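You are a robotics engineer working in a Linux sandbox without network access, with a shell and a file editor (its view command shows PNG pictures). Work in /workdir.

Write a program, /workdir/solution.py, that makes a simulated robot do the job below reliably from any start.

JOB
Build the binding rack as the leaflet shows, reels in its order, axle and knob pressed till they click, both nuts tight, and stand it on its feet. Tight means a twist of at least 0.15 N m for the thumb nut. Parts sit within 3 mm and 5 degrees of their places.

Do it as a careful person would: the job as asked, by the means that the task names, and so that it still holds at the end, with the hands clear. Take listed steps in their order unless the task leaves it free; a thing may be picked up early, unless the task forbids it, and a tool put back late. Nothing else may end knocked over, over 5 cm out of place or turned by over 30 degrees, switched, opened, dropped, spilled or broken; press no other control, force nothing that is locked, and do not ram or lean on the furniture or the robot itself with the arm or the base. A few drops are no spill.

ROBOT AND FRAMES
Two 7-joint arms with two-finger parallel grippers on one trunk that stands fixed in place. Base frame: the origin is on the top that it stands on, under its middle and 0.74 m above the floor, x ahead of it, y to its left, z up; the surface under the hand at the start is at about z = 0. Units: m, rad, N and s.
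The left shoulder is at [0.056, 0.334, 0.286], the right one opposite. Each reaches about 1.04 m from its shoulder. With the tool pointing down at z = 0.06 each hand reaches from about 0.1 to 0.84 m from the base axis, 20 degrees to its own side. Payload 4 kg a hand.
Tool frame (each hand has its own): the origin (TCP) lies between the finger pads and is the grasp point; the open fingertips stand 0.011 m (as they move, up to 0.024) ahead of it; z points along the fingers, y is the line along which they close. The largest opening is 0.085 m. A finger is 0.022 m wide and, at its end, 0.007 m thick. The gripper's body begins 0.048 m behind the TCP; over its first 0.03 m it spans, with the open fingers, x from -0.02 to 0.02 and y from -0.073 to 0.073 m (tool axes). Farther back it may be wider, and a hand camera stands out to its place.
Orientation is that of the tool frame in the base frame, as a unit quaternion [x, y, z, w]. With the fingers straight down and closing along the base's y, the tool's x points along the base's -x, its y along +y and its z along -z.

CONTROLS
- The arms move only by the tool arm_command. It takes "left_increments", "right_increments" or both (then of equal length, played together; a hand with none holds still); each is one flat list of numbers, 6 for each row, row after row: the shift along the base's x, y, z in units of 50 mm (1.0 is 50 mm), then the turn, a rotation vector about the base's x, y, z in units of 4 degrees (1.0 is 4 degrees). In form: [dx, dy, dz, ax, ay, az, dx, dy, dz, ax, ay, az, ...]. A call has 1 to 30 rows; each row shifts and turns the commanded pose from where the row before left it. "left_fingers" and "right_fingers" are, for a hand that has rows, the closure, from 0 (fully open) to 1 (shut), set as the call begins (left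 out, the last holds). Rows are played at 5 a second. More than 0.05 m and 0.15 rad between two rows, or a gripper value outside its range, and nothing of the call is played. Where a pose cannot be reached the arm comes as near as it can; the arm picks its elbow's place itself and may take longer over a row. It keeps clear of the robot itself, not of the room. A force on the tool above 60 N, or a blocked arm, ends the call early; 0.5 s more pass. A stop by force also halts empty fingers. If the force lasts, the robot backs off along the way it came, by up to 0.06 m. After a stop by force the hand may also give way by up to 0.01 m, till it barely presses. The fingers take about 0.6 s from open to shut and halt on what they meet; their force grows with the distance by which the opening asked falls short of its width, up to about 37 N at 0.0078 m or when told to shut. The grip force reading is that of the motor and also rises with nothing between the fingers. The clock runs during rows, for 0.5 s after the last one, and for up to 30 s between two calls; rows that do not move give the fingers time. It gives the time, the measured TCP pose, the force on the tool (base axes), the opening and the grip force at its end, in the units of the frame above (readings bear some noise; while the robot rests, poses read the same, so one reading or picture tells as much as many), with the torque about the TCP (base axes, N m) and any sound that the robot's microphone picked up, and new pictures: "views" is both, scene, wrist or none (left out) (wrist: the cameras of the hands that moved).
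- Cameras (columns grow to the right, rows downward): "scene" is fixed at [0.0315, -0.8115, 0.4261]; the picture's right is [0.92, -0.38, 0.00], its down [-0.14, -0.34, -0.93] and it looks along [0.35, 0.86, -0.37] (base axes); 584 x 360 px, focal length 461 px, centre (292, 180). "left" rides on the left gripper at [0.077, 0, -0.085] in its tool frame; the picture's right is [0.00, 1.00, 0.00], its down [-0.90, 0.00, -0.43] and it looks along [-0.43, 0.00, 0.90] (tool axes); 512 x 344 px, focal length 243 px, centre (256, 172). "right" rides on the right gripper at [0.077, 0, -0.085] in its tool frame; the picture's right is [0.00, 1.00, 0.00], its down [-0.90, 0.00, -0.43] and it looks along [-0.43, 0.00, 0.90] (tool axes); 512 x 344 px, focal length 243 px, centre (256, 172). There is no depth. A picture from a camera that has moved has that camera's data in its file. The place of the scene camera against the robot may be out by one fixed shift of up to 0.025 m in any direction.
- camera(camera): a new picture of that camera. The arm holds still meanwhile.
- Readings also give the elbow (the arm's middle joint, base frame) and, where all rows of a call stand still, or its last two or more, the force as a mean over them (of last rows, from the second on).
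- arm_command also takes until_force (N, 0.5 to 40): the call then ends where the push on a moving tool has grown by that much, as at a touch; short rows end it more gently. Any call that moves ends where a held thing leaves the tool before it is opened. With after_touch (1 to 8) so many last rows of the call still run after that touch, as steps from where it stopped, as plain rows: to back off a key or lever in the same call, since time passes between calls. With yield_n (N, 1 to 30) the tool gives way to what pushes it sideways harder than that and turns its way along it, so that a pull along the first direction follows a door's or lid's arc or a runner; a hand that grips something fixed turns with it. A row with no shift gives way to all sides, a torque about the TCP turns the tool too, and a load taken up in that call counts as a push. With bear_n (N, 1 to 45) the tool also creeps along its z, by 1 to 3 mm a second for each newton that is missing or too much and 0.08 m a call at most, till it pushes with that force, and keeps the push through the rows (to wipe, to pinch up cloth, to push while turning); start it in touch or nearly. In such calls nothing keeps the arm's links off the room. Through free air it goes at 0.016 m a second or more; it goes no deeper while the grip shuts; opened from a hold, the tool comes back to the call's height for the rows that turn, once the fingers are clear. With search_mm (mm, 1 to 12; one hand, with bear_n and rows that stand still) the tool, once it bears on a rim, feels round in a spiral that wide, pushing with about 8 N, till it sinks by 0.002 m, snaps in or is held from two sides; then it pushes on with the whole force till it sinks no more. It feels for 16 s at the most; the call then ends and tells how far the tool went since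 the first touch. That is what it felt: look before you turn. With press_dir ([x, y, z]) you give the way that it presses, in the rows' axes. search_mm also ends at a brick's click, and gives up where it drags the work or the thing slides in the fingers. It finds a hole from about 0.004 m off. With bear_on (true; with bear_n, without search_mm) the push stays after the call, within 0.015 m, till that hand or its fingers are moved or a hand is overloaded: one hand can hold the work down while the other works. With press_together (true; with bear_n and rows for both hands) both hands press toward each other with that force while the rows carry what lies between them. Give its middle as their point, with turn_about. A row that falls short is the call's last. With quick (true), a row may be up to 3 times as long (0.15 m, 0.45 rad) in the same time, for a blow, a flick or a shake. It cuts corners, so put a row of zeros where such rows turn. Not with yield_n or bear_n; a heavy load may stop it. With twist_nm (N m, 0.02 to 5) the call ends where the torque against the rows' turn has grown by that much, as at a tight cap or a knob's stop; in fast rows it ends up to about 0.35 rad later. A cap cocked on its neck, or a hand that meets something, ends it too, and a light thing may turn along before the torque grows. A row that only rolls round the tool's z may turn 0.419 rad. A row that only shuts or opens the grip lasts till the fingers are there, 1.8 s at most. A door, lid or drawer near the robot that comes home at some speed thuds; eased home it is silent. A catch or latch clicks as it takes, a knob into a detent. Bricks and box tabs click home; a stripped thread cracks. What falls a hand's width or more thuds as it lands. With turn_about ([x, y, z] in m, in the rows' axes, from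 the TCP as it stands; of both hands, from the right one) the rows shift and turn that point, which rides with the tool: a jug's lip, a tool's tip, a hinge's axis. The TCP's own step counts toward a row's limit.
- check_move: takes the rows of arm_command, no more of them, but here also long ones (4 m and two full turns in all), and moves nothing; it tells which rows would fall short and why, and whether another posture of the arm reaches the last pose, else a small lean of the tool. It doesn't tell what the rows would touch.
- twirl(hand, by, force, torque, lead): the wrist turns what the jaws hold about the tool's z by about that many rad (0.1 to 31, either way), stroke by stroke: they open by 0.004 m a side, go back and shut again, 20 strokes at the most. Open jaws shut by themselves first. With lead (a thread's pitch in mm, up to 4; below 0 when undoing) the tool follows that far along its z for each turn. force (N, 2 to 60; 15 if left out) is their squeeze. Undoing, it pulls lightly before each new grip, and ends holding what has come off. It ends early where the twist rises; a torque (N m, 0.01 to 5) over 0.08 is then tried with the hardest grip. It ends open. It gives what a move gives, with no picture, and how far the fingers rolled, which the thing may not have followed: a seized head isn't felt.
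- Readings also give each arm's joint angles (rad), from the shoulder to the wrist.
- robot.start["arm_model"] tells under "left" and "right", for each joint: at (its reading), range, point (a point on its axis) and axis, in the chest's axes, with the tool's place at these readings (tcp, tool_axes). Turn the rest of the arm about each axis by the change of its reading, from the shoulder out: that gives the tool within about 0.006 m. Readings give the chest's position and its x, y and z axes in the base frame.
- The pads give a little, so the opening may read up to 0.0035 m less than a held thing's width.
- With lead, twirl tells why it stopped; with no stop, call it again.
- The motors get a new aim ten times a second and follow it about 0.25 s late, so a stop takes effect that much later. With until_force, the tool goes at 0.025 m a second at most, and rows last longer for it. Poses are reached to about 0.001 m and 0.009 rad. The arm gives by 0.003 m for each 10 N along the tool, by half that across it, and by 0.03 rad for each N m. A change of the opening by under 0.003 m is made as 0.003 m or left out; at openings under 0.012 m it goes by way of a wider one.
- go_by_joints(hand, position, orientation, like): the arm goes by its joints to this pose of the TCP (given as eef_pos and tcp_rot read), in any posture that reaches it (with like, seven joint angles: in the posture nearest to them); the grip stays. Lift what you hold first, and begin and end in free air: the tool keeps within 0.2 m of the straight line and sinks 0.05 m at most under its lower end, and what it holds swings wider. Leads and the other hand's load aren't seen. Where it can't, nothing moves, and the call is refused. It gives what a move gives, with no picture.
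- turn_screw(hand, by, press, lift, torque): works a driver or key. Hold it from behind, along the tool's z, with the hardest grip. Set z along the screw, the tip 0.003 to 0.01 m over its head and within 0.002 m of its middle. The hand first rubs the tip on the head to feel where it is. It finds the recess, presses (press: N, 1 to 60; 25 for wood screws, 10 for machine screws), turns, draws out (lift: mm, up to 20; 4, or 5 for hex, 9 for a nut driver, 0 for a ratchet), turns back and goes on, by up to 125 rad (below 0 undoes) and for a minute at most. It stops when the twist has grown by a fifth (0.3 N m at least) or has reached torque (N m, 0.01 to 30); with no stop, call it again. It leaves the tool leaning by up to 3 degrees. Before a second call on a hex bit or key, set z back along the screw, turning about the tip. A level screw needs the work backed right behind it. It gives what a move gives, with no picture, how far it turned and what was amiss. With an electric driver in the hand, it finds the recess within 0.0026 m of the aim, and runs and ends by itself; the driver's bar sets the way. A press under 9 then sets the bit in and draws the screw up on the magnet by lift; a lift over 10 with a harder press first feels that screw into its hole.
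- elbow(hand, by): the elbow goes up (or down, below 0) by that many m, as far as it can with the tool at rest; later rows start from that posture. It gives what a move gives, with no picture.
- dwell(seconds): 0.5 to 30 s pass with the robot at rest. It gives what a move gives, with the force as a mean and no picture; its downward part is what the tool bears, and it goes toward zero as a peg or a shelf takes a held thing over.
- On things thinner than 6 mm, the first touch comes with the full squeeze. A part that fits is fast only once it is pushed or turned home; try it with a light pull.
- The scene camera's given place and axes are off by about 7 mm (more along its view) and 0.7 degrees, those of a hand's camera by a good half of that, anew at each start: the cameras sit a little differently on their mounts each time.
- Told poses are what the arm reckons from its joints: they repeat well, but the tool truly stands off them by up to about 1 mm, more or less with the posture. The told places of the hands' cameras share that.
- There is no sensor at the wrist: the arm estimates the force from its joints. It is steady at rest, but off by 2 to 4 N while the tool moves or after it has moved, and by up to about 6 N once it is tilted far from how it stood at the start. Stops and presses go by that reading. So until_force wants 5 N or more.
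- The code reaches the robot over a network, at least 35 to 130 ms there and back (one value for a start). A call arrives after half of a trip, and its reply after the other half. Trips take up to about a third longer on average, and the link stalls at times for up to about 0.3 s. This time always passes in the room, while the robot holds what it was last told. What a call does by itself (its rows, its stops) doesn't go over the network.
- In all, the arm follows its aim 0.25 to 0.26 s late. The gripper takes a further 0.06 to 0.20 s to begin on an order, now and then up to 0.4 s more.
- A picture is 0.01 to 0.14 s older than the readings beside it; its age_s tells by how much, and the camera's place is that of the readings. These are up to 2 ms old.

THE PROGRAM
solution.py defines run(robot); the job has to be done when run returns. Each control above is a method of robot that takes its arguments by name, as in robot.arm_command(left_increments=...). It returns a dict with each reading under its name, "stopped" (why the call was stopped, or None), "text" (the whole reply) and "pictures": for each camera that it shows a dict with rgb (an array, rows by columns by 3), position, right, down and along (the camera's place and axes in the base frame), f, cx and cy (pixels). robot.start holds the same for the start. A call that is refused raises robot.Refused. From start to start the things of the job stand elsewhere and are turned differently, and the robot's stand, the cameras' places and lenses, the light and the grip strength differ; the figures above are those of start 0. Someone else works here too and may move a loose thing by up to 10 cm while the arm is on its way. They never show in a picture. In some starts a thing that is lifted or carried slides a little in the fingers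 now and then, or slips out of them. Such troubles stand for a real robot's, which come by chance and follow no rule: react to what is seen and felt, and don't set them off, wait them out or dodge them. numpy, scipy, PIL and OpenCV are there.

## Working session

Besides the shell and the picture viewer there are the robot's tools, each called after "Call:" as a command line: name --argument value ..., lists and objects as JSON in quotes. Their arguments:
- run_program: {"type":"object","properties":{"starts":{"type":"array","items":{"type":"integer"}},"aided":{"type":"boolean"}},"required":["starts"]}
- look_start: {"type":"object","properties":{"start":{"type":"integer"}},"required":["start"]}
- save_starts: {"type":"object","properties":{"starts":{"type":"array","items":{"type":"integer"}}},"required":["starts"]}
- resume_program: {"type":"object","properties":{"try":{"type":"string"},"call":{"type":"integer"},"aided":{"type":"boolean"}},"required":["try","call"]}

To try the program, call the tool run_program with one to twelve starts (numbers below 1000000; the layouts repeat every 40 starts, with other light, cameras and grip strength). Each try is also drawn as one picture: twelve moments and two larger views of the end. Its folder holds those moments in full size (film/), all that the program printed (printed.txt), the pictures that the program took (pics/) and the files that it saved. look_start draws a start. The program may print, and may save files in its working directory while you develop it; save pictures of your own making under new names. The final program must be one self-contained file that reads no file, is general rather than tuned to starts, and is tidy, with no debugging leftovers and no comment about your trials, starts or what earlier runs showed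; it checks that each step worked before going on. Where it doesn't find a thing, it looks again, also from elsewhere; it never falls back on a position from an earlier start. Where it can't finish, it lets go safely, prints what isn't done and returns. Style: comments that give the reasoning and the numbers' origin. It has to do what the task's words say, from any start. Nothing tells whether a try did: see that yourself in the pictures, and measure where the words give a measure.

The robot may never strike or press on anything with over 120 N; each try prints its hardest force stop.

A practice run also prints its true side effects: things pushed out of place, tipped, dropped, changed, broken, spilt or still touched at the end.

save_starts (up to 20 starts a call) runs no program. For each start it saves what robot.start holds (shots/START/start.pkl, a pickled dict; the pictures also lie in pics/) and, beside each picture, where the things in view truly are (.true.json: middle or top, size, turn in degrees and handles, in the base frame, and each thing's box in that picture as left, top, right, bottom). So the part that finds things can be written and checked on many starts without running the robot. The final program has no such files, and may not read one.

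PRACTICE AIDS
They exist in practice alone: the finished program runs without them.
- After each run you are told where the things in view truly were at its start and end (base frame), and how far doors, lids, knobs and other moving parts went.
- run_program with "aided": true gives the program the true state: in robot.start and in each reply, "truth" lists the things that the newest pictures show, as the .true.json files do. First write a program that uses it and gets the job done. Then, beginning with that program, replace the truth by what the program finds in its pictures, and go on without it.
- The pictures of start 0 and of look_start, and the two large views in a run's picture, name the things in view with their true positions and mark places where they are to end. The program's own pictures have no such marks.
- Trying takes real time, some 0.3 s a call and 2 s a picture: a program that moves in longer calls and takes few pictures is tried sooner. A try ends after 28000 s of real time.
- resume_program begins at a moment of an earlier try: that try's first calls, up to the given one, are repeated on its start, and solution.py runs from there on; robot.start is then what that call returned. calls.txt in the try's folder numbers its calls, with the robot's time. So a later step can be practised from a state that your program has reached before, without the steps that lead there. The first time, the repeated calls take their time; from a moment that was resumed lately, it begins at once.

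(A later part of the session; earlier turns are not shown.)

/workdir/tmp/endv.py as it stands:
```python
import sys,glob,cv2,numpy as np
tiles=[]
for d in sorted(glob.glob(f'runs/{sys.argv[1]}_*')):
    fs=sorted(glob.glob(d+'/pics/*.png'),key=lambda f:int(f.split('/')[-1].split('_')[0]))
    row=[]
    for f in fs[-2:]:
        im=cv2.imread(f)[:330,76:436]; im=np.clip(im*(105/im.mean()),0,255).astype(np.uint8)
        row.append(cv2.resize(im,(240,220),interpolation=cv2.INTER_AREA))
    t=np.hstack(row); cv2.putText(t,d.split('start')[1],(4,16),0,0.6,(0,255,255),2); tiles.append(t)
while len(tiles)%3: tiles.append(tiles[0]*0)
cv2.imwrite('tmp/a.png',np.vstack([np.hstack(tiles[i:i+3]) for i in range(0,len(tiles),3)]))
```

View /workdir/tmp/a.png

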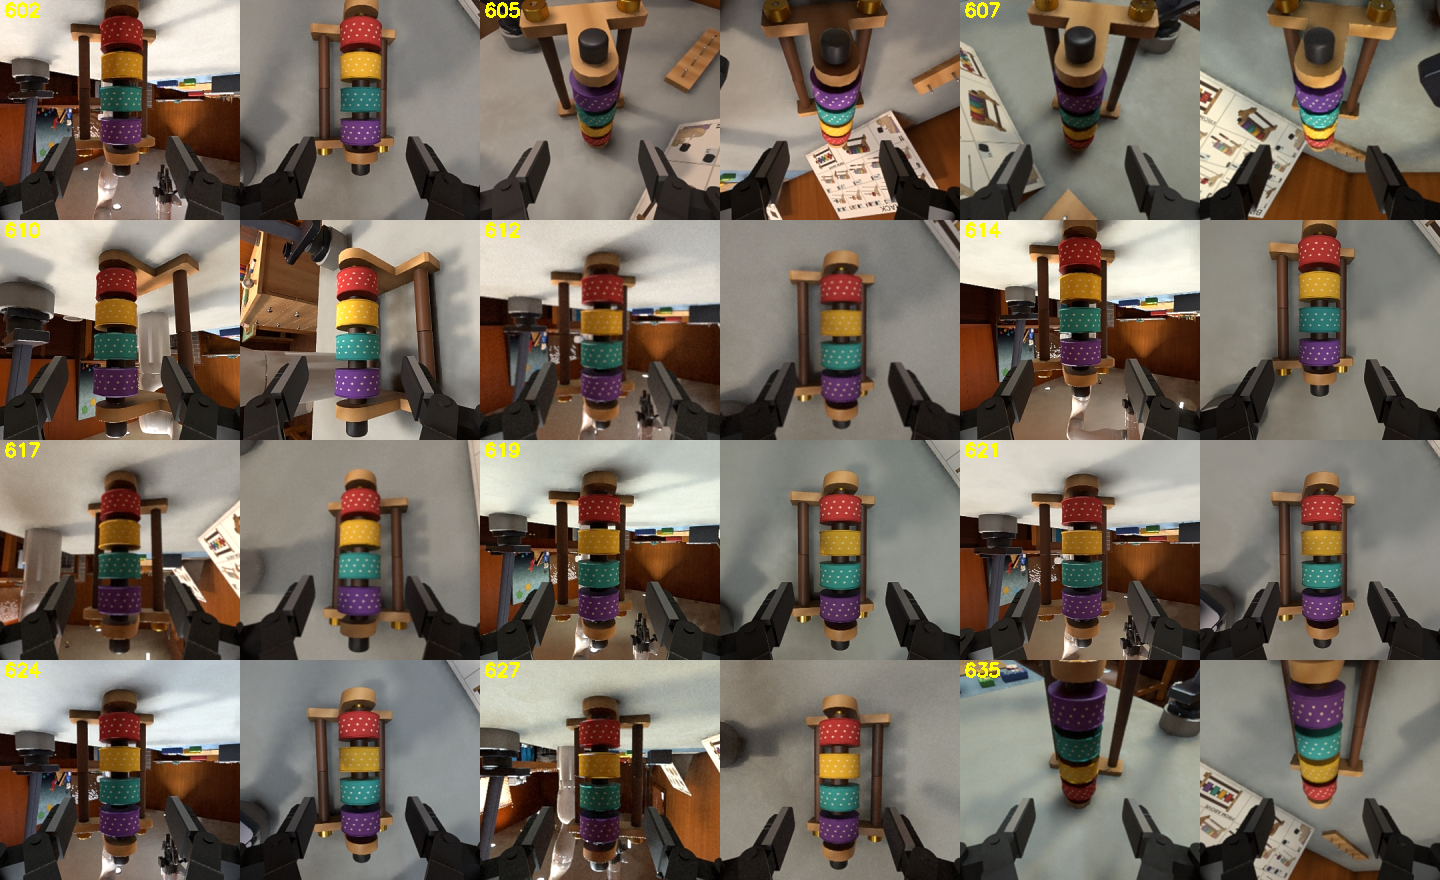

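```bash
cd /workdir && cmp solution.py final_v4.py && ./py -c "
import cv2,glob,numpy as np
im=cv2.imread('runs/057_start635/film.png'); c=im[600:]
fs=sorted(glob.glob('runs/057_start635/pics/*.png'),key=lambda f:int(f.split('/')[-1].split('_')[0]))
r=np.hstack([cv2.resize(cv2.imread(f),(320,215),interpolation=cv2.INTER_AREA) for f in fs[-6:-2]])
cv2.imwrite('tmp/b.png',np.vstack([r,c]))"
```

```text
(no output)
```

View /workdir/tmp/b.png

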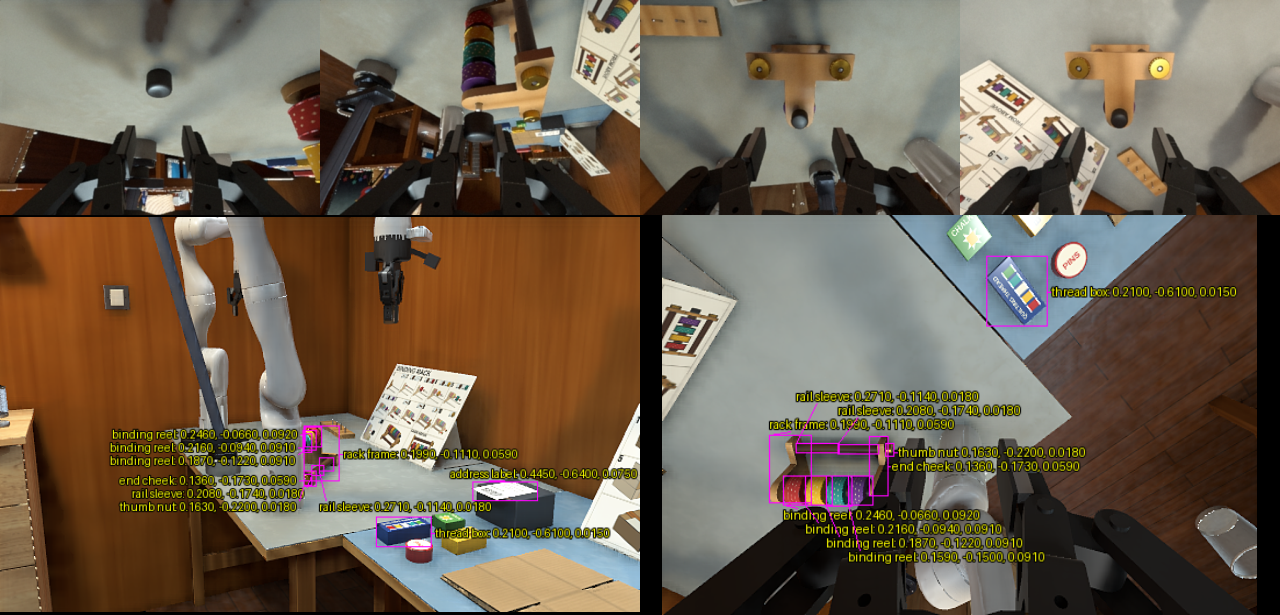

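Call:
run_program --starts '[681,684,688,691,695,698,702,708,710,711,716,718]'

```text
start 681: the program ran to its end; ended at 1599 s after 950 calls; force stops 0; side effects: none; picture: runs/058_start681/film.png
truly, at the start (base frame, m): rack frame middle [0.339, 0.13, 0.107], turned -173.0 degrees; spacer ring middle [-0.019, -0.086, 0.005], turned -150.0 degrees; binding reel middle [0.269, -0.019, 0.015], turned 72.0 degrees; spacer ring middle [0.183, 0.129, 0.005], turned -135.0 degrees; binding reel middle [0.29, -0.21, 0.015], turned -77.0 degrees; spacer ring middle [0.077, 0.03, 0.005], turned -149.0 degrees; binding reel middle [0.041, -0.227, 0.015], turned -158.0 degrees; spacer ring middle [0.07, -0.156, 0.005], turned -63.0 degrees; binding reel middle [0.155, -0.185, 0.015], turned 110.0 degrees; spacer ring middle [0.366, -0.025, 0.005], turned -150.0 degrees; rail sleeve middle [0.349, 0.42, 0.06], turned -107.0 degrees; rail sleeve middle [0.334, 0.372, 0.06], turned -107.0 degrees; rail sleeve middle [0.319, 0.324, 0.06], turned -107.0 degrees; rail sleeve middle [0.304, 0.276, 0.06], turned -107.0 degrees; end cheek middle [0.173, 0.616, 0.007], turned 167.0 degrees; reel axle middle [0.365, 0.47, 0.11], turned -107.0 degrees
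truly, at the end (base frame, m): rack frame middle [0.201, -0.013, 0.059], turned -46.0 degrees; spacer ring middle [0.175, -0.037, 0.091], turned -46.0 degrees; binding reel middle [0.248, 0.033, 0.091], turned 134.0 degrees; binding reel middle [0.22, 0.005, 0.092], turned -46.0 degrees; spacer ring middle [0.147, -0.065, 0.091], turned 134.0 degrees; binding reel middle [0.19, -0.023, 0.092], turned 134.0 degrees; spacer ring middle [0.205, -0.009, 0.091], turned -46.0 degrees; binding reel middle [0.161, -0.051, 0.091], turned 134.0 degrees; rail sleeve middle [0.201, 0.06, 0.018], turned -45.0 degrees; rail sleeve middle [0.274, -0.016, 0.019], turned -46.0 degrees; rail sleeve middle [0.138, -0.001, 0.018], turned 134.0 degrees; rail sleeve middle [0.211, -0.076, 0.018], turned -45.0 degrees; end cheek middle [0.138, -0.074, 0.059], turned -46.0 degrees; thumb nut middle [0.092, -0.046, 0.018], turned -46.0 degrees; thumb nut middle [0.165, -0.121, 0.019], turned -46.0 degrees; axle knob middle [0.125, -0.086, 0.092], turned 134.0 degrees
Mishap: the spacer slipped out of the right hand
Mishap: the sleeve slipped out of the left hand
The rack is built and stands on its feet.

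start 684: the program ran to its end; ended at 1473 s after 882 calls; force stops 0; side effects: none; picture: runs/058_start684/film.png
truly, at the start (base frame, m): rack frame middle [0.374, 0.14, 0.107], turned -10.0 degrees; binding reel middle [0.287, -0.273, 0.015], turned 171.0 degrees; binding reel middle [0.458, -0.226, 0.015], turned 46.0 degrees; spacer ring middle [0.215, 0.043, 0.005], turned 111.0 degrees; spacer ring middle [0.331, -0.339, 0.005], turned -90.0 degrees; binding reel middle [0.316, -0.138, 0.015], turned 55.0 degrees; spacer ring middle [0.447, -0.053, 0.005], turned -73.0 degrees; rail sleeve middle [0.514, 0.442, 0.06], turned -97.0 degrees; rail sleeve middle [0.509, 0.392, 0.06], turned -97.0 degrees; rail sleeve middle [0.503, 0.342, 0.06], turned -97.0 degrees; rail sleeve middle [0.497, 0.293, 0.06], turned -97.0 degrees; end cheek middle [0.183, 0.456, 0.007], turned 85.0 degrees; reel axle middle [0.52, 0.494, 0.11], turned -97.0 degrees; thumb nut middle [0.425, 0.488, 0.007], turned -171.0 degrees; thumb nut middle [0.332, 0.277, 0.007], turned -77.0 degrees; axle knob middle [0.32, -0.031, 0.01], turned -173.0 degrees
truly, at the end (base frame, m): rack frame middle [0.353, -0.02, 0.059], turned -8.0 degrees; spacer ring middle [0.353, -0.016, 0.092], turned 172.0 degrees; binding reel middle [0.361, 0.045, 0.091], turned 172.0 degrees; spacer ring middle [0.348, -0.056, 0.092], turned -8.0 degrees; binding reel middle [0.356, 0.004, 0.092], turned 173.0 degrees; spacer ring middle [0.364, 0.065, 0.091], turned -8.0 degrees; binding reel middle [0.35, -0.036, 0.092], turned -8.0 degrees; spacer ring middle [0.342, -0.095, 0.092], turned 172.0 degrees; binding reel middle [0.345, -0.075, 0.092], turned -8.0 degrees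; spacer ring middle [0.359, 0.025, 0.091], turned 172.0 degrees; rail sleeve middle [0.308, 0.036, 0.018], turned -8.0 degrees; rail sleeve middle [0.411, 0.022, 0.018], turned -8.0 degrees; rail sleeve middle [0.4, -0.064, 0.019], turned 172.0 degrees; rail sleeve middle [0.296, -0.05, 0.018], turned 172.0 degrees; end cheek middle [0.342, -0.107, 0.059], turned -8.0 degrees; reel axle middle [0.352, -0.021, 0.092], turned 172.0 degrees
Mishap: the sleeve slipped out of the left hand
Mishap: the right hand was stopped in row 2 (right hand): the held thing left the tool; the commanded pose is now the measured one
Mishap: the frame has been moved
The rack is built and stands on its feet.

start 688: the program ran to its end; ended at 1623 s after 995 calls; force stops 0; side effects: none; picture: runs/058_start688/film.png
truly, at the start (base frame, m): rack frame middle [0.266, 0.157, 0.107], turned 26.0 degrees; spacer ring middle [0.403, 0.218, 0.005], turned 127.0 degrees; binding reel middle [0.374, -0.188, 0.015], turned 164.0 degrees; spacer ring middle [0.283, 0.007, 0.005], turned -178.0 degrees; binding reel middle [0.333, -0.318, 0.015], turned -141.0 degrees; spacer ring middle [0.223, 0.041, 0.005], turned 94.0 degrees; binding reel middle [0.09, -0.217, 0.015], turned 108.0 degrees; spacer ring middle [0.227, -0.01, 0.005], turned 65.0 degrees; binding reel middle [0.429, -0.281, 0.015], turned -37.0 degrees; spacer ring middle [0.283, -0.096, 0.005], turned -142.0 degrees; rail sleeve middle [0.426, 0.467, 0.06], turned -109.0 degrees; rail sleeve middle [0.41, 0.42, 0.06], turned -109.0 degrees; rail sleeve middle [0.394, 0.373, 0.06], turned -109.0 degrees; rail sleeve middle [0.378, 0.325, 0.06], turned -109.0 degrees; end cheek middle [0.218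, 0.501, 0.007], turned -62.0 degrees; reel axle middle [0.443, 0.518, 0.11], turned -109.0 degrees
truly, at the end (base frame, m): rack frame middle [0.261, -0.014, 0.059], turned -3.0 degrees; spacer ring middle [0.259, -0.05, 0.092], turned -4.0 degrees; binding reel middle [0.264, 0.051, 0.092], turned 177.0 degrees; spacer ring middle [0.265, 0.071, 0.092], turned -3.0 degrees; binding reel middle [0.262, 0.01, 0.092], turned 177.0 degrees; spacer ring middle [0.263, 0.031, 0.092], turned 177.0 degrees; binding reel middle [0.26, -0.03, 0.092], turned -31.0 degrees; spacer ring middle [0.261, -0.01, 0.092], turned -3.0 degrees; binding reel middle [0.258, -0.07, 0.091], turned -3.0 degrees; spacer ring middle [0.257, -0.09, 0.091], turned 177.0 degrees; rail sleeve middle [0.311, -0.054, 0.018], turned 177.0 degrees; rail sleeve middle [0.207, -0.048, 0.018], turned 177.0 degrees; rail sleeve middle [0.315, 0.033, 0.019], turned 177.0 degrees; rail sleeve middle [0.211, 0.039, 0.018], turned 177.0 degrees; end cheek middle [0.256, -0.102, 0.059], turned -3.0 degrees; reel axle middle [0.261, -0.015, 0.092], turned 177.0 degrees
Mishap: the spacer is no longer where it was
Mishap: the spacer does not come to rest in its place
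The rack is built and stands on its feet.

start 691: the program ran to its end; ended at 1338 s after 828 calls; force stops 0; side effects: none; picture: runs/058_start691/film.png
truly, at the start (base frame, m): rack frame middle [0.331, -0.036, 0.107], turned -64.0 degrees; spacer ring middle [0.209, 0.122, 0.005], turned 157.0 degrees; binding reel middle [0.165, -0.1, 0.015], turned -77.0 degrees; spacer ring middle [0.459, -0.026, 0.005], turned -63.0 degrees; binding reel middle [0.318, -0.365, 0.015], turned 114.0 degrees; spacer ring middle [0.32, -0.202, 0.005], turned 121.0 degrees; binding reel middle [0.245, -0.226, 0.015], turned 123.0 degrees; spacer ring middle [0.479, -0.298, 0.005], turned -170.0 degrees; binding reel middle [0.402, -0.224, 0.015], turned -9.0 degrees; spacer ring middle [0.176, -0.345, 0.005], turned 175.0 degrees; rail sleeve middle [0.538, 0.262, 0.06], turned -111.0 degrees; rail sleeve middle [0.52, 0.215, 0.06], turned -111.0 degrees; rail sleeve middle [0.501, 0.169, 0.06], turned -111.0 degrees; rail sleeve middle [0.483, 0.122, 0.06], turned -111.0 degrees; end cheek middle [0.329, 0.176, 0.007], turned -76.0 degrees; reel axle middle [0.557, 0.311, 0.11], turned -111.0 degrees
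truly, at the end (base frame, m): rack frame middle [0.201, -0.118, 0.059], turned -45.0 degrees; spacer ring middle [0.234, -0.086, 0.092], turned 135.0 degrees; binding reel middle [0.247, -0.072, 0.092], turned 135.0 degrees; spacer ring middle [0.147, -0.171, 0.091], turned -45.0 degrees; binding reel middle [0.218, -0.1, 0.092], turned 135.0 degrees; spacer ring middle [0.262, -0.057, 0.091], turned 135.0 degrees; binding reel middle [0.19, -0.129, 0.092], turned 135.0 degrees; spacer ring middle [0.176, -0.143, 0.091], turned -45.0 degrees; binding reel middle [0.162, -0.157, 0.091], turned 147.0 degrees; spacer ring middle [0.204, -0.115, 0.091], turned 135.0 degrees; rail sleeve middle [0.211, -0.181, 0.019], turned 135.0 degrees; rail sleeve middle [0.138, -0.107, 0.018], turned 135.0 degrees; rail sleeve middle [0.273, -0.119, 0.019], turned 135.0 degrees; rail sleeve middle [0.2, -0.046, 0.018], turned 135.0 degrees; end cheek middle [0.139, -0.18, 0.059], turned -45.0 degrees; reel axle middle [0.201, -0.118, 0.092], turned -38.0 degrees
Mishap: the spacer is no longer where it was
The rack is built and stands on its feet.

start 695: the program ran to its end; ended at 1477 s after 886 calls; force stops 0; side effects: none; picture: runs/058_start695/film.png
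truly, at the start (base frame, m): rack frame middle [0.386, 0.061, 0.107], turned 63.0 degrees; spacer ring middle [0.37, -0.2, 0.005], turned -72.0 degrees; binding reel middle [0.096, 0.014, 0.015], turned 106.0 degrees; spacer ring middle [0.45, -0.321, 0.005], turned -3.0 degrees; binding reel middle [0.519, -0.361, 0.015], turned 176.0 degrees; spacer ring middle [0.308, -0.158, 0.005], turned 105.0 degrees; binding reel middle [0.229, 0.069, 0.015], turned 142.0 degrees; spacer ring middle [0.186, -0.142, 0.005], turned -144.0 degrees; binding reel middle [0.471, -0.181, 0.015], turned 82.0 degrees; spacer ring middle [0.49, -0.246, 0.005], turned 162.0 degrees; rail sleeve middle [0.475, 0.367, 0.06], turned -90.0 degrees; rail sleeve middle [0.475, 0.317, 0.06], turned -90.0 degrees; rail sleeve middle [0.475, 0.267, 0.06], turned -90.0 degrees; rail sleeve middle [0.475, 0.217, 0.06], turned -90.0 degrees; end cheek middle [0.337, 0.327, 0.007], turned -52.0 degrees; reel axle middle [0.475, 0.42, 0.11], turned -90.0 degrees
truly, at the end (base frame, m): rack frame middle [0.244, -0.067, 0.059], turned -45.0 degrees; spacer ring middle [0.247, -0.063, 0.092], turned 136.0 degrees; binding reel middle [0.29, -0.021, 0.091], turned 135.0 degrees; spacer ring middle [0.218, -0.092, 0.092], turned 135.0 degrees; binding reel middle [0.262, -0.049, 0.092], turned -45.0 degrees; spacer ring middle [0.276, -0.035, 0.091], turned 134.0 degrees; binding reel middle [0.233, -0.078, 0.092], turned -45.0 degrees; binding reel middle [0.204, -0.107, 0.092], turned -45.0 degrees; spacer ring middle [0.19, -0.121, 0.092], turned 135.0 degrees; rail sleeve middle [0.242, 0.004, 0.019], turned -46.0 degrees; rail sleeve middle [0.315, -0.069, 0.018], turned 135.0 degrees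; rail sleeve middle [0.18, -0.057, 0.019], turned 135.0 degrees; rail sleeve middle [0.254, -0.131, 0.019], turned 135.0 degrees; end cheek middle [0.182, -0.13, 0.059], turned -45.0 degrees; reel axle middle [0.243, -0.068, 0.092], turned 135.0 degrees; thumb nut middle [0.135, -0.102, 0.019], turned 135.0 degrees
Mishap: the nut slipped out of the left hand
Mishap: the frame is no longer where it was
The rack is built and stands on its feet.

start 698: the program ran to its end; ended at 1349 s after 830 calls; force stops 0; side effects: none; picture: runs/058_start698/film.png
truly, at the start (base frame, m): rack frame middle [0.221, 0.046, 0.107], turned 8.0 degrees; spacer ring middle [0.226, 0.157, 0.005], turned -60.0 degrees; binding reel middle [0.296, -0.267, 0.015], turned 162.0 degrees; spacer ring middle [0.368, 0.052, 0.005], turned -2.0 degrees; binding reel middle [0.149, -0.209, 0.015], turned -58.0 degrees; spacer ring middle [0.407, -0.267, 0.005], turned -136.0 degrees; binding reel middle [0.369, -0.088, 0.015], turned 76.0 degrees; spacer ring middle [0.224, -0.059, 0.005], turned 87.0 degrees; binding reel middle [0.488, -0.34, 0.015], turned 63.0 degrees; spacer ring middle [0.233, -0.166, 0.005], turned 99.0 degrees; rail sleeve middle [0.46, 0.42, 0.06], turned -103.0 degrees; rail sleeve middle [0.449, 0.372, 0.06], turned -103.0 degrees; rail sleeve middle [0.438, 0.323, 0.06], turned -103.0 degrees; rail sleeve middle [0.426, 0.274, 0.06], turned -103.0 degrees; end cheek middle [0.244, 0.299, 0.007], turned -171.0 degrees; reel axle middle [0.472, 0.472, 0.11], turned -103.0 degrees
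truly, at the end (base frame, m): rack frame middle [0.398, -0.067, 0.059], turned 46.0 degrees; spacer ring middle [0.337, -0.008, 0.091], turned 47.0 degrees; binding reel middle [0.351, -0.022, 0.091], turned -134.0 degrees; spacer ring middle [0.366, -0.036, 0.091], turned 46.0 degrees; binding reel middle [0.381, -0.05, 0.091], turned 47.0 degrees; spacer ring middle [0.453, -0.12, 0.091], turned 46.0 degrees; binding reel middle [0.41, -0.078, 0.091], turned 46.0 degrees; spacer ring middle [0.395, -0.064, 0.091], turned -134.0 degrees; binding reel middle [0.439, -0.106, 0.091], turned -134.0 degrees; spacer ring middle [0.424, -0.092, 0.091], turned 45.0 degrees; rail sleeve middle [0.389, -0.13, 0.018], turned -134.0 degrees; rail sleeve middle [0.462, -0.055, 0.018], turned -134.0 degrees; rail sleeve middle [0.398, 0.005, 0.018], turned 46.0 degrees; rail sleeve middle [0.326, -0.07, 0.017], turned -134.0 degrees; end cheek middle [0.462, -0.128, 0.059], turned 46.0 degrees; reel axle middle [0.399, -0.068, 0.092], turned -134.0 degrees
Mishap: the cheek slipped out of the left hand
The rack is built and stands on its feet.

start 702: the program ran to its end; ended at 1430 s after 859 calls; force stops 0; side effects: none; picture: runs/058_start702/film.png
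truly, at the start (base frame, m): rack frame middle [0.249, 0.266, 0.107], turned -36.0 degrees; spacer ring middle [0.425, -0.104, 0.005], turned 49.0 degrees; binding reel middle [0.445, -0.444, 0.015], turned -39.0 degrees; spacer ring middle [0.3, -0.096, 0.005], turned 67.0 degrees; binding reel middle [0.197, -0.378, 0.015], turned -9.0 degrees; spacer ring middle [0.257, -0.251, 0.005], turned -172.0 degrees; binding reel middle [0.027, -0.207, 0.015], turned -87.0 degrees; spacer ring middle [0.386, 0.101, 0.005], turned -61.0 degrees; binding reel middle [0.109, -0.045, 0.015], turned 179.0 degrees; spacer ring middle [0.303, -0.428, 0.005], turned 56.0 degrees; rail sleeve middle [0.425, 0.332, 0.06], turned -77.0 degrees; rail sleeve middle [0.436, 0.284, 0.06], turned -77.0 degrees; rail sleeve middle [0.447, 0.235, 0.06], turned -77.0 degrees; rail sleeve middle [0.458, 0.186, 0.06], turned -77.0 degrees; end cheek middle [0.253, 0.062, 0.007], turned -157.0 degrees; reel axle middle [0.413, 0.384, 0.11], turned -77.0 degrees
truly, at the end (base frame, m): rack frame middle [0.206, -0.065, 0.059], turned -45.0 degrees; spacer ring middle [0.21, -0.061, 0.091], turned 135.0 degrees; binding reel middle [0.252, -0.018, 0.091], turned 135.0 degrees; spacer ring middle [0.238, -0.032, 0.091], turned -45.0 degrees; binding reel middle [0.224, -0.047, 0.091], turned -45.0 degrees; spacer ring middle [0.18, -0.09, 0.091], turned 135.0 degrees; binding reel middle [0.195, -0.076, 0.091], turned 135.0 degrees; spacer ring middle [0.266, -0.004, 0.091], turned 135.0 degrees; binding reel middle [0.166, -0.104, 0.091], turned 135.0 degrees; spacer ring middle [0.152, -0.118, 0.091], turned -45.0 degrees; rail sleeve middle [0.204, 0.008, 0.017], turned 135.0 degrees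; rail sleeve middle [0.216, -0.128, 0.018], turned -46.0 degrees; rail sleeve middle [0.142, -0.054, 0.018], turned -45.0 degrees; rail sleeve middle [0.278, -0.067, 0.018], turned -45.0 degrees; end cheek middle [0.143, -0.127, 0.059], turned -45.0 degrees; reel axle middle [0.205, -0.065, 0.092], turned -59.0 degrees
The rack is built and stands on its feet.

start 708: the program ran to its end; ended at 1403 s after 858 calls; force stops 0; side effects: none; picture: runs/058_start708/film.png
truly, at the start (base frame, m): rack frame middle [0.233, 0.098, 0.107], turned -100.0 degrees; spacer ring middle [0.361, -0.05, 0.005], turned -2.0 degrees; spacer ring middle [0.298, -0.023, 0.005], turned 3.0 degrees; binding reel middle [0.409, -0.342, 0.015], turned 83.0 degrees; spacer ring middle [0.336, 0.075, 0.005], turned -77.0 degrees; binding reel middle [0.152, -0.253, 0.015], turned -105.0 degrees; spacer ring middle [0.501, -0.342, 0.005], turned -7.0 degrees; binding reel middle [0.356, -0.125, 0.015], turned 46.0 degrees; spacer ring middle [0.408, -0.278, 0.005], turned 88.0 degrees; rail sleeve middle [0.465, 0.366, 0.06], turned -94.0 degrees; rail sleeve middle [0.461, 0.316, 0.06], turned -94.0 degrees; rail sleeve middle [0.457, 0.267, 0.06], turned -94.0 degrees; rail sleeve middle [0.453, 0.217, 0.06], turned -94.0 degrees; end cheek middle [0.249, 0.324, 0.007], turned 141.0 degrees; reel axle middle [0.469, 0.419, 0.11], turned -94.0 degrees; thumb nut middle [0.48, 0.019, 0.007], turned -75.0 degrees
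truly, at the end (base frame, m): rack frame middle [0.207, -0.067, 0.059], turned -44.0 degrees; spacer ring middle [0.21, -0.063, 0.091], turned -44.0 degrees; binding reel middle [0.252, -0.02, 0.091], turned 136.0 degrees; spacer ring middle [0.238, -0.035, 0.091], turned -44.0 degrees; binding reel middle [0.224, -0.049, 0.091], turned 136.0 degrees; spacer ring middle [0.266, -0.006, 0.091], turned -44.0 degrees; binding reel middle [0.196, -0.079, 0.091], turned 135.0 degrees; spacer ring middle [0.154, -0.122, 0.091], turned 136.0 degrees; binding reel middle [0.168, -0.107, 0.091], turned 136.0 degrees; spacer ring middle [0.182, -0.093, 0.091], turned 136.0 degrees; rail sleeve middle [0.205, 0.005, 0.017], turned -44.0 degrees; rail sleeve middle [0.219, -0.131, 0.018], turned 135.0 degrees; rail sleeve middle [0.144, -0.058, 0.018], turned -44.0 degrees; rail sleeve middle [0.28, -0.068, 0.019], turned -44.0 degrees; end cheek middle [0.146, -0.131, 0.059], turned -44.0 degrees; reel axle middle [0.206, -0.068, 0.092], turned 112.0 degrees
The rack is built and stands on its feet.

start 710: the program ran to its end; ended at 1364 s after 805 calls; force stops 0; side effects: none; picture: runs/058_start710/film.png
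truly, at the start (base frame, m): rack frame middle [0.375, -0.021, 0.107], turned 156.0 degrees; binding reel middle [0.25, -0.158, 0.015], turned -161.0 degrees; spacer ring middle [0.543, 0.174, 0.005], turned 105.0 degrees; binding reel middle [0.354, -0.192, 0.015], turned -55.0 degrees; spacer ring middle [0.225, -0.252, 0.005], turned -79.0 degrees; binding reel middle [0.367, -0.32, 0.015], turned 121.0 degrees; spacer ring middle [0.286, -0.242, 0.005], turned -5.0 degrees; binding reel middle [0.483, -0.382, 0.015], turned 159.0 degrees; spacer ring middle [0.295, -0.309, 0.005], turned -178.0 degrees; rail sleeve middle [0.442, 0.322, 0.06], turned -85.0 degrees; rail sleeve middle [0.446, 0.272, 0.06], turned -85.0 degrees; rail sleeve middle [0.45, 0.222, 0.06], turned -85.0 degrees; rail sleeve middle [0.454, 0.173, 0.06], turned -85.0 degrees; end cheek middle [0.304, 0.169, 0.007], turned -66.0 degrees; reel axle middle [0.437, 0.375, 0.11], turned -85.0 degrees; thumb nut middle [0.191, 0.375, 0.007], turned -2.0 degrees
truly, at the end (base frame, m): rack frame middle [0.161, 0.064, 0.059], turned -134.0 degrees; binding reel middle [0.208, 0.02, 0.092], turned 46.0 degrees; binding reel middle [0.15, 0.076, 0.091], turned 46.0 degrees; binding reel middle [0.121, 0.103, 0.091], turned -134.0 degrees; rail sleeve middle [0.233, 0.068, 0.017], turned 46.0 degrees; rail sleeve middle [0.161, -0.007, 0.019], turned 46.0 degrees; rail sleeve middle [0.17, 0.127, 0.018], turned 46.0 degrees; rail sleeve middle [0.098, 0.053, 0.018], turned 46.0 degrees; end cheek middle [0.097, 0.125, 0.059], turned -134.0 degrees; thumb nut middle [0.052, 0.097, 0.019], turned 46.0 degrees; thumb nut middle [0.124, 0.172, 0.018], turned 46.0 degrees; axle knob middle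 [0.085, 0.138, 0.092], turned -134.0 degrees
The rack is built and stands on its feet.

start 711: the program ran to its end; ended at 1432 s after 849 calls; force stops 0; side effects: none; picture: runs/058_start711/film.png
truly, at the start (base frame, m): rack frame middle [0.264, -0.135, 0.107], turned -7.0 degrees; binding reel middle [0.234, -0.389, 0.015], turned -13.0 degrees; spacer ring middle [0.358, -0.448, 0.005], turned -150.0 degrees; binding reel middle [0.241, -0.272, 0.015], turned 150.0 degrees; spacer ring middle [0.442, -0.491, 0.005], turned 17.0 degrees; binding reel middle [0.139, -0.432, 0.015], turned 65.0 degrees; spacer ring middle [0.426, -0.259, 0.005], turned 73.0 degrees; binding reel middle [0.148, -0.262, 0.015], turned -105.0 degrees; spacer ring middle [0.44, -0.335, 0.005], turned 21.0 degrees; rail sleeve middle [0.413, 0.148, 0.06], turned -93.0 degrees; rail sleeve middle [0.41, 0.098, 0.06], turned -93.0 degrees; rail sleeve middle [0.408, 0.049, 0.06], turned -93.0 degrees; rail sleeve middle [0.406, -0.001, 0.06], turned -93.0 degrees; end cheek middle [0.21, 0.099, 0.007], turned 28.0 degrees; reel axle middle [0.415, 0.201, 0.11], turned -93.0 degrees; thumb nut middle [0.543, 0.142, 0.007], turned 135.0 degrees
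truly, at the end (base frame, m): rack frame middle [0.32, -0.315, 0.059], turned 0.0 degrees; spacer ring middle [0.319, -0.351, 0.091], turned 0.0 degrees; binding reel middle [0.32, -0.25, 0.091], turned 0.0 degrees; binding reel middle [0.32, -0.291, 0.091], turned 180.0 degrees; binding reel middle [0.32, -0.331, 0.091], turned -180.0 degrees; spacer ring middle [0.32, -0.391, 0.091], turned -180.0 degrees; binding reel middle [0.32, -0.371, 0.091], turned 1.0 degrees; spacer ring middle [0.319, -0.311, 0.091], turned -1.0 degrees; rail sleeve middle [0.371, -0.353, 0.019], turned 0.0 degrees; rail sleeve middle [0.268, -0.353, 0.018], turned 0.0 degrees; rail sleeve middle [0.371, -0.266, 0.019], turned 0.0 degrees; rail sleeve middle [0.267, -0.266, 0.018], turned -180.0 degrees; end cheek middle [0.319, -0.403, 0.059], turned 0.0 degrees; reel axle middle [0.32, -0.316, 0.092], turned 0.0 degrees; thumb nut middle [0.372, -0.417, 0.018], turned 180.0 degrees; thumb nut middle [0.268, -0.417, 0.018], turned -180.0 degrees
Mishap: the fingers did not close on the spacer
The rack is built and stands on its feet.

start 716: the program ran to its end; ended at 1693 s after 951 calls; force stops 0; side effects: none; picture: runs/058_start716/film.png
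truly, at the start (base frame, m): rack frame middle [0.292, 0.136, 0.107], turned -177.0 degrees; spacer ring middle [0.441, -0.065, 0.005], turned -138.0 degrees; binding reel middle [0.212, -0.162, 0.015], turned -17.0 degrees; spacer ring middle [0.47, -0.204, 0.005], turned 45.0 degrees; binding reel middle [0.415, -0.279, 0.015], turned -12.0 degrees; spacer ring middle [0.408, 0.211, 0.005], turned 88.0 degrees; binding reel middle [0.4, -0.19, 0.015], turned 119.0 degrees; spacer ring middle [0.459, 0.041, 0.005], turned -110.0 degrees; binding reel middle [0.215, -0.259, 0.015], turned 26.0 degrees; spacer ring middle [0.245, -0.088, 0.005], turned 6.0 degrees; rail sleeve middle [0.507, 0.376, 0.06], turned -96.0 degrees; rail sleeve middle [0.502, 0.326, 0.06], turned -96.0 degrees; rail sleeve middle [0.498, 0.276, 0.06], turned -96.0 degrees; rail sleeve middle [0.493, 0.226, 0.06], turned -96.0 degrees; end cheek middle [0.16, 0.524, 0.007], turned -14.0 degrees; reel axle middle [0.513, 0.428, 0.11], turned -96.0 degrees
truly, at the end (base frame, m): rack frame middle [0.293, 0.267, 0.059], turned 179.0 degrees; binding reel middle [0.292, 0.202, 0.091], turned 0.0 degrees; binding reel middle [0.293, 0.242, 0.091], turned -1.0 degrees; binding reel middle [0.293, 0.283, 0.091], turned 180.0 degrees; rail sleeve middle [0.344, 0.216, 0.019], turned 179.0 degrees; rail sleeve middle [0.241, 0.218, 0.018], turned 179.0 degrees; rail sleeve middle [0.346, 0.304, 0.017], turned 179.0 degrees; rail sleeve middle [0.242, 0.305, 0.018], turned 179.0 degrees; end cheek middle [0.294, 0.355, 0.059], turned 179.0 degrees; thumb nut middle [0.346, 0.368, 0.018], turned 179.0 degrees; thread box middle [0.21, -0.61, 0.015], turned -2.0 degrees; address label middle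 [0.445, -0.64, 0.075], turned -90.0 degrees
Mishap: the teal reel slipped out of the right hand
Mishap: the frame slipped out of the left hand
The rack is built and stands on its feet.

start 718: the program ran to its end; ended at 1400 s after 854 calls; force stops 0; side effects: none; picture: runs/058_start718/film.png
truly, at the start (base frame, m): rack frame middle [0.361, -0.047, 0.107], turned -90.0 degrees; spacer ring middle [0.241, -0.282, 0.005], turned -16.0 degrees; binding reel middle [0.175, -0.12, 0.015], turned 80.0 degrees; spacer ring middle [0.343, -0.358, 0.005], turned -70.0 degrees; binding reel middle [0.209, -0.354, 0.015], turned -169.0 degrees; spacer ring middle [0.379, -0.496, 0.005], turned 49.0 degrees; binding reel middle [0.452, -0.276, 0.015], turned -88.0 degrees; spacer ring middle [0.311, -0.431, 0.005], turned -59.0 degrees; binding reel middle [0.349, -0.209, 0.015], turned -168.0 degrees; spacer ring middle [0.466, -0.446, 0.005], turned -81.0 degrees; rail sleeve middle [0.487, 0.3, 0.06], turned -77.0 degrees; rail sleeve middle [0.498, 0.251, 0.06], turned -77.0 degrees; rail sleeve middle [0.51, 0.203, 0.06], turned -77.0 degrees; rail sleeve middle [0.521, 0.154, 0.06], turned -77.0 degrees; end cheek middle [0.357, 0.163, 0.007], turned 92.0 degrees; reel axle middle [0.475, 0.352, 0.11], turned -77.0 degrees
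truly, at the end (base frame, m): rack frame middle [0.205, -0.118, 0.059], turned -44.0 degrees; spacer ring middle [0.179, -0.144, 0.091], turned -44.0 degrees; binding reel middle [0.25, -0.072, 0.091], turned -44.0 degrees; spacer ring middle [0.264, -0.057, 0.091], turned -44.0 degrees; binding reel middle [0.221, -0.101, 0.091], turned 136.0 degrees; spacer ring middle [0.207, -0.115, 0.091], turned 135.0 degrees; binding reel middle [0.193, -0.13, 0.091], turned -44.0 degrees; spacer ring middle [0.151, -0.172, 0.091], turned -44.0 degrees; binding reel middle [0.165, -0.158, 0.091], turned 138.0 degrees; spacer ring middle [0.236, -0.086, 0.091], turned -44.0 degrees; rail sleeve middle [0.215, -0.181, 0.018], turned -45.0 degrees; rail sleeve middle [0.141, -0.109, 0.018], turned -44.0 degrees; rail sleeve middle [0.276, -0.119, 0.018], turned -45.0 degrees; rail sleeve middle [0.202, -0.046, 0.018], turned -45.0 degrees; end cheek middle [0.143, -0.181, 0.059], turned -44.0 degrees; reel axle middle [0.204, -0.119, 0.092], turned -44.0 degrees
The rack is built and stands on its feet.
```

```bash
cd /workdir && ./py tmp/endv.py 058 && ./py -c "
import cv2,glob,numpy as np
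rows=[]
for s in (684,716):
    fs=sorted(glob.glob('runs/058_start%d/pics/*.png'%s),key=lambda f:int(f.split('/')[-1].split('_')[0]))
    n=18 if s==684 else 6
    T=[]
    for f in fs[-n:]:
        t=cv2.resize(cv2.imread(f),(256,172),interpolation=cv2.INTER_AREA); cv2.putText(t,'%d %s'%(s,f.split('/')[-1][:-4]),(3,14),0,0.45,(0,255,255),1); T.append(t)
    rows+=[np.hstack(T[i:i+6]) for i in range(0,n,6)]
cv2.imwrite('tmp/b.png',np.vstack(rows))"; grep camera runs/058_start684/calls.txt | tail -18 | tr '\n' ';'
```

```text
505 859.1 s camera;518 878.0 s camera;527 895.5 s camera;626 1070.8 s camera;629 1074.8 s camera;637 1091.0 s camera;659 1125.3 s camera;662 1128.2 s camera;677 1146.6 s camera;680 1148.9 s camera;692 1167.8 s camera;702 1186.1 s camera;803 1363.9 s camera;806 1366.8 s camera;817 1381.2 s camera;838 1406.2 s camera;858 1432.5 s camera;880 1465.4 s camera;
```

View /workdir/tmp/a.png

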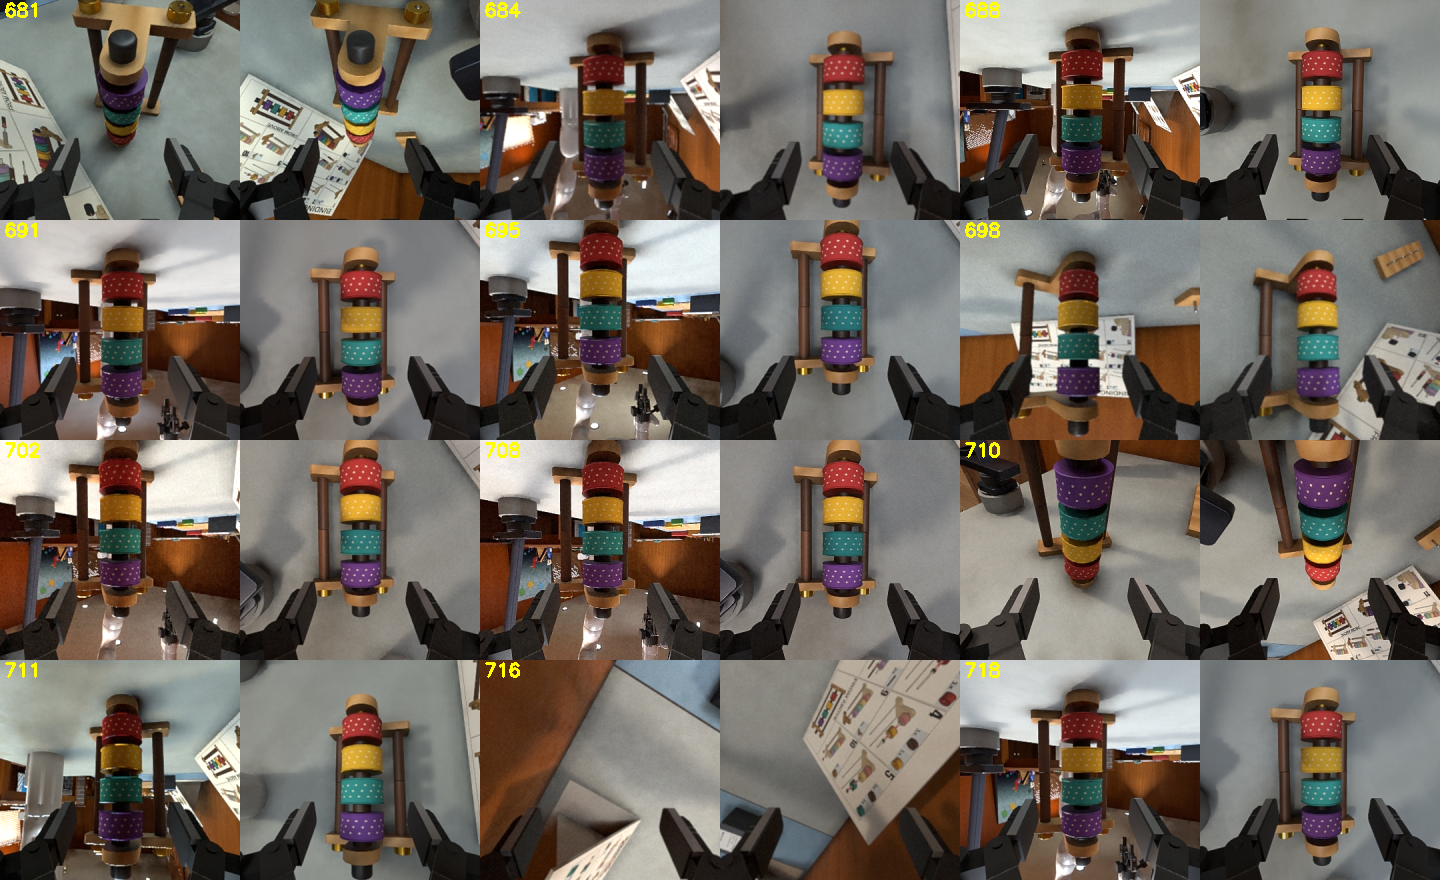

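View /workdir/tmp/b.png

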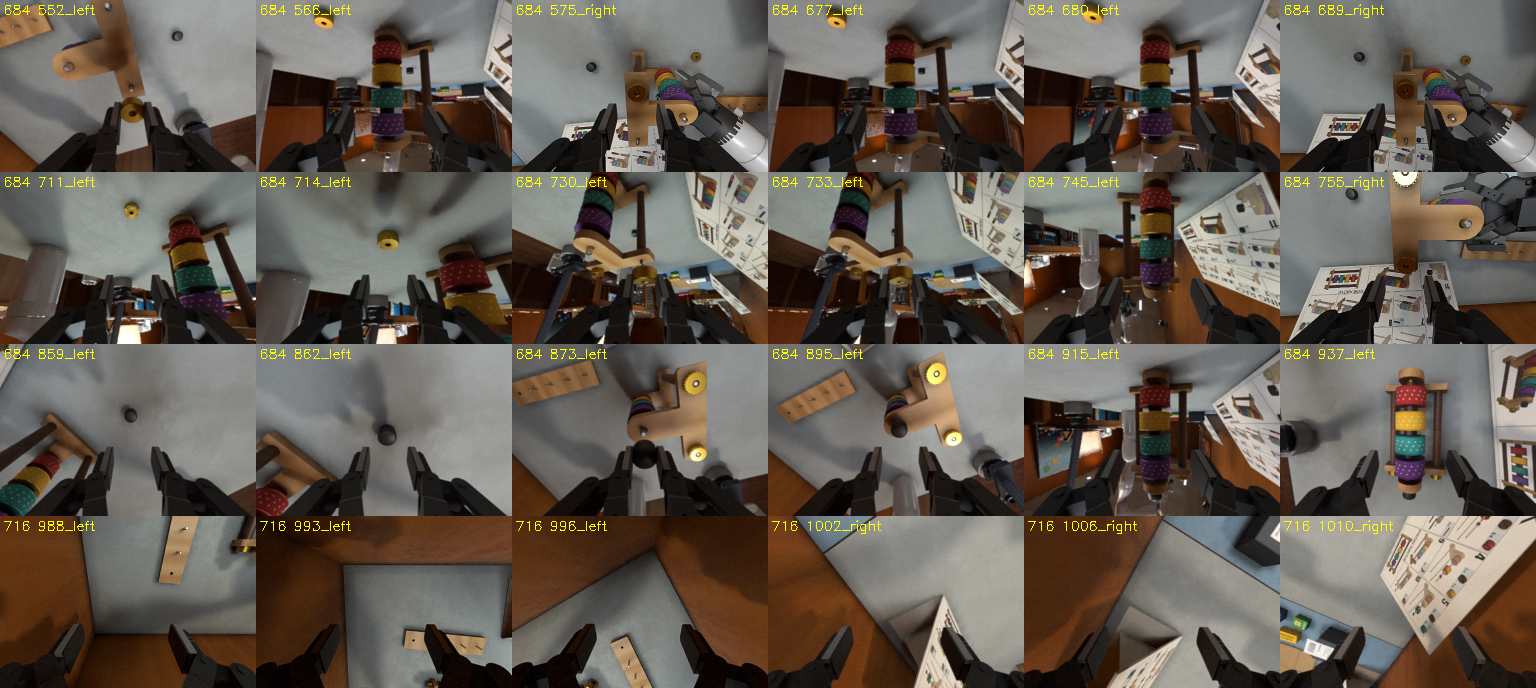

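```bash
cd /workdir && ./py -c "
import cv2,glob,numpy as np
fs=sorted(glob.glob('runs/058_start716/pics/*.png'),key=lambda f:int(f.split('/')[-1].split('_')[0]))
T=[]
for f in fs[-30:-6]:
    t=cv2.resize(cv2.imread(f),(256,172),interpolation=cv2.INTER_AREA); cv2.putText(t,f.split('/')[-1][:-4],(3,14),0,0.45,(0,255,255),1); T.append(t)
rows=[np.hstack(T[i:i+6]) for i in range(0,24,6)]
c=cv2.imread('runs/058_start716/film.png')[600:]
cv2.imwrite('tmp/b.png',np.vstack(rows+[cv2.resize(c,(1536,480))]))"
```

```text
(no output)
```

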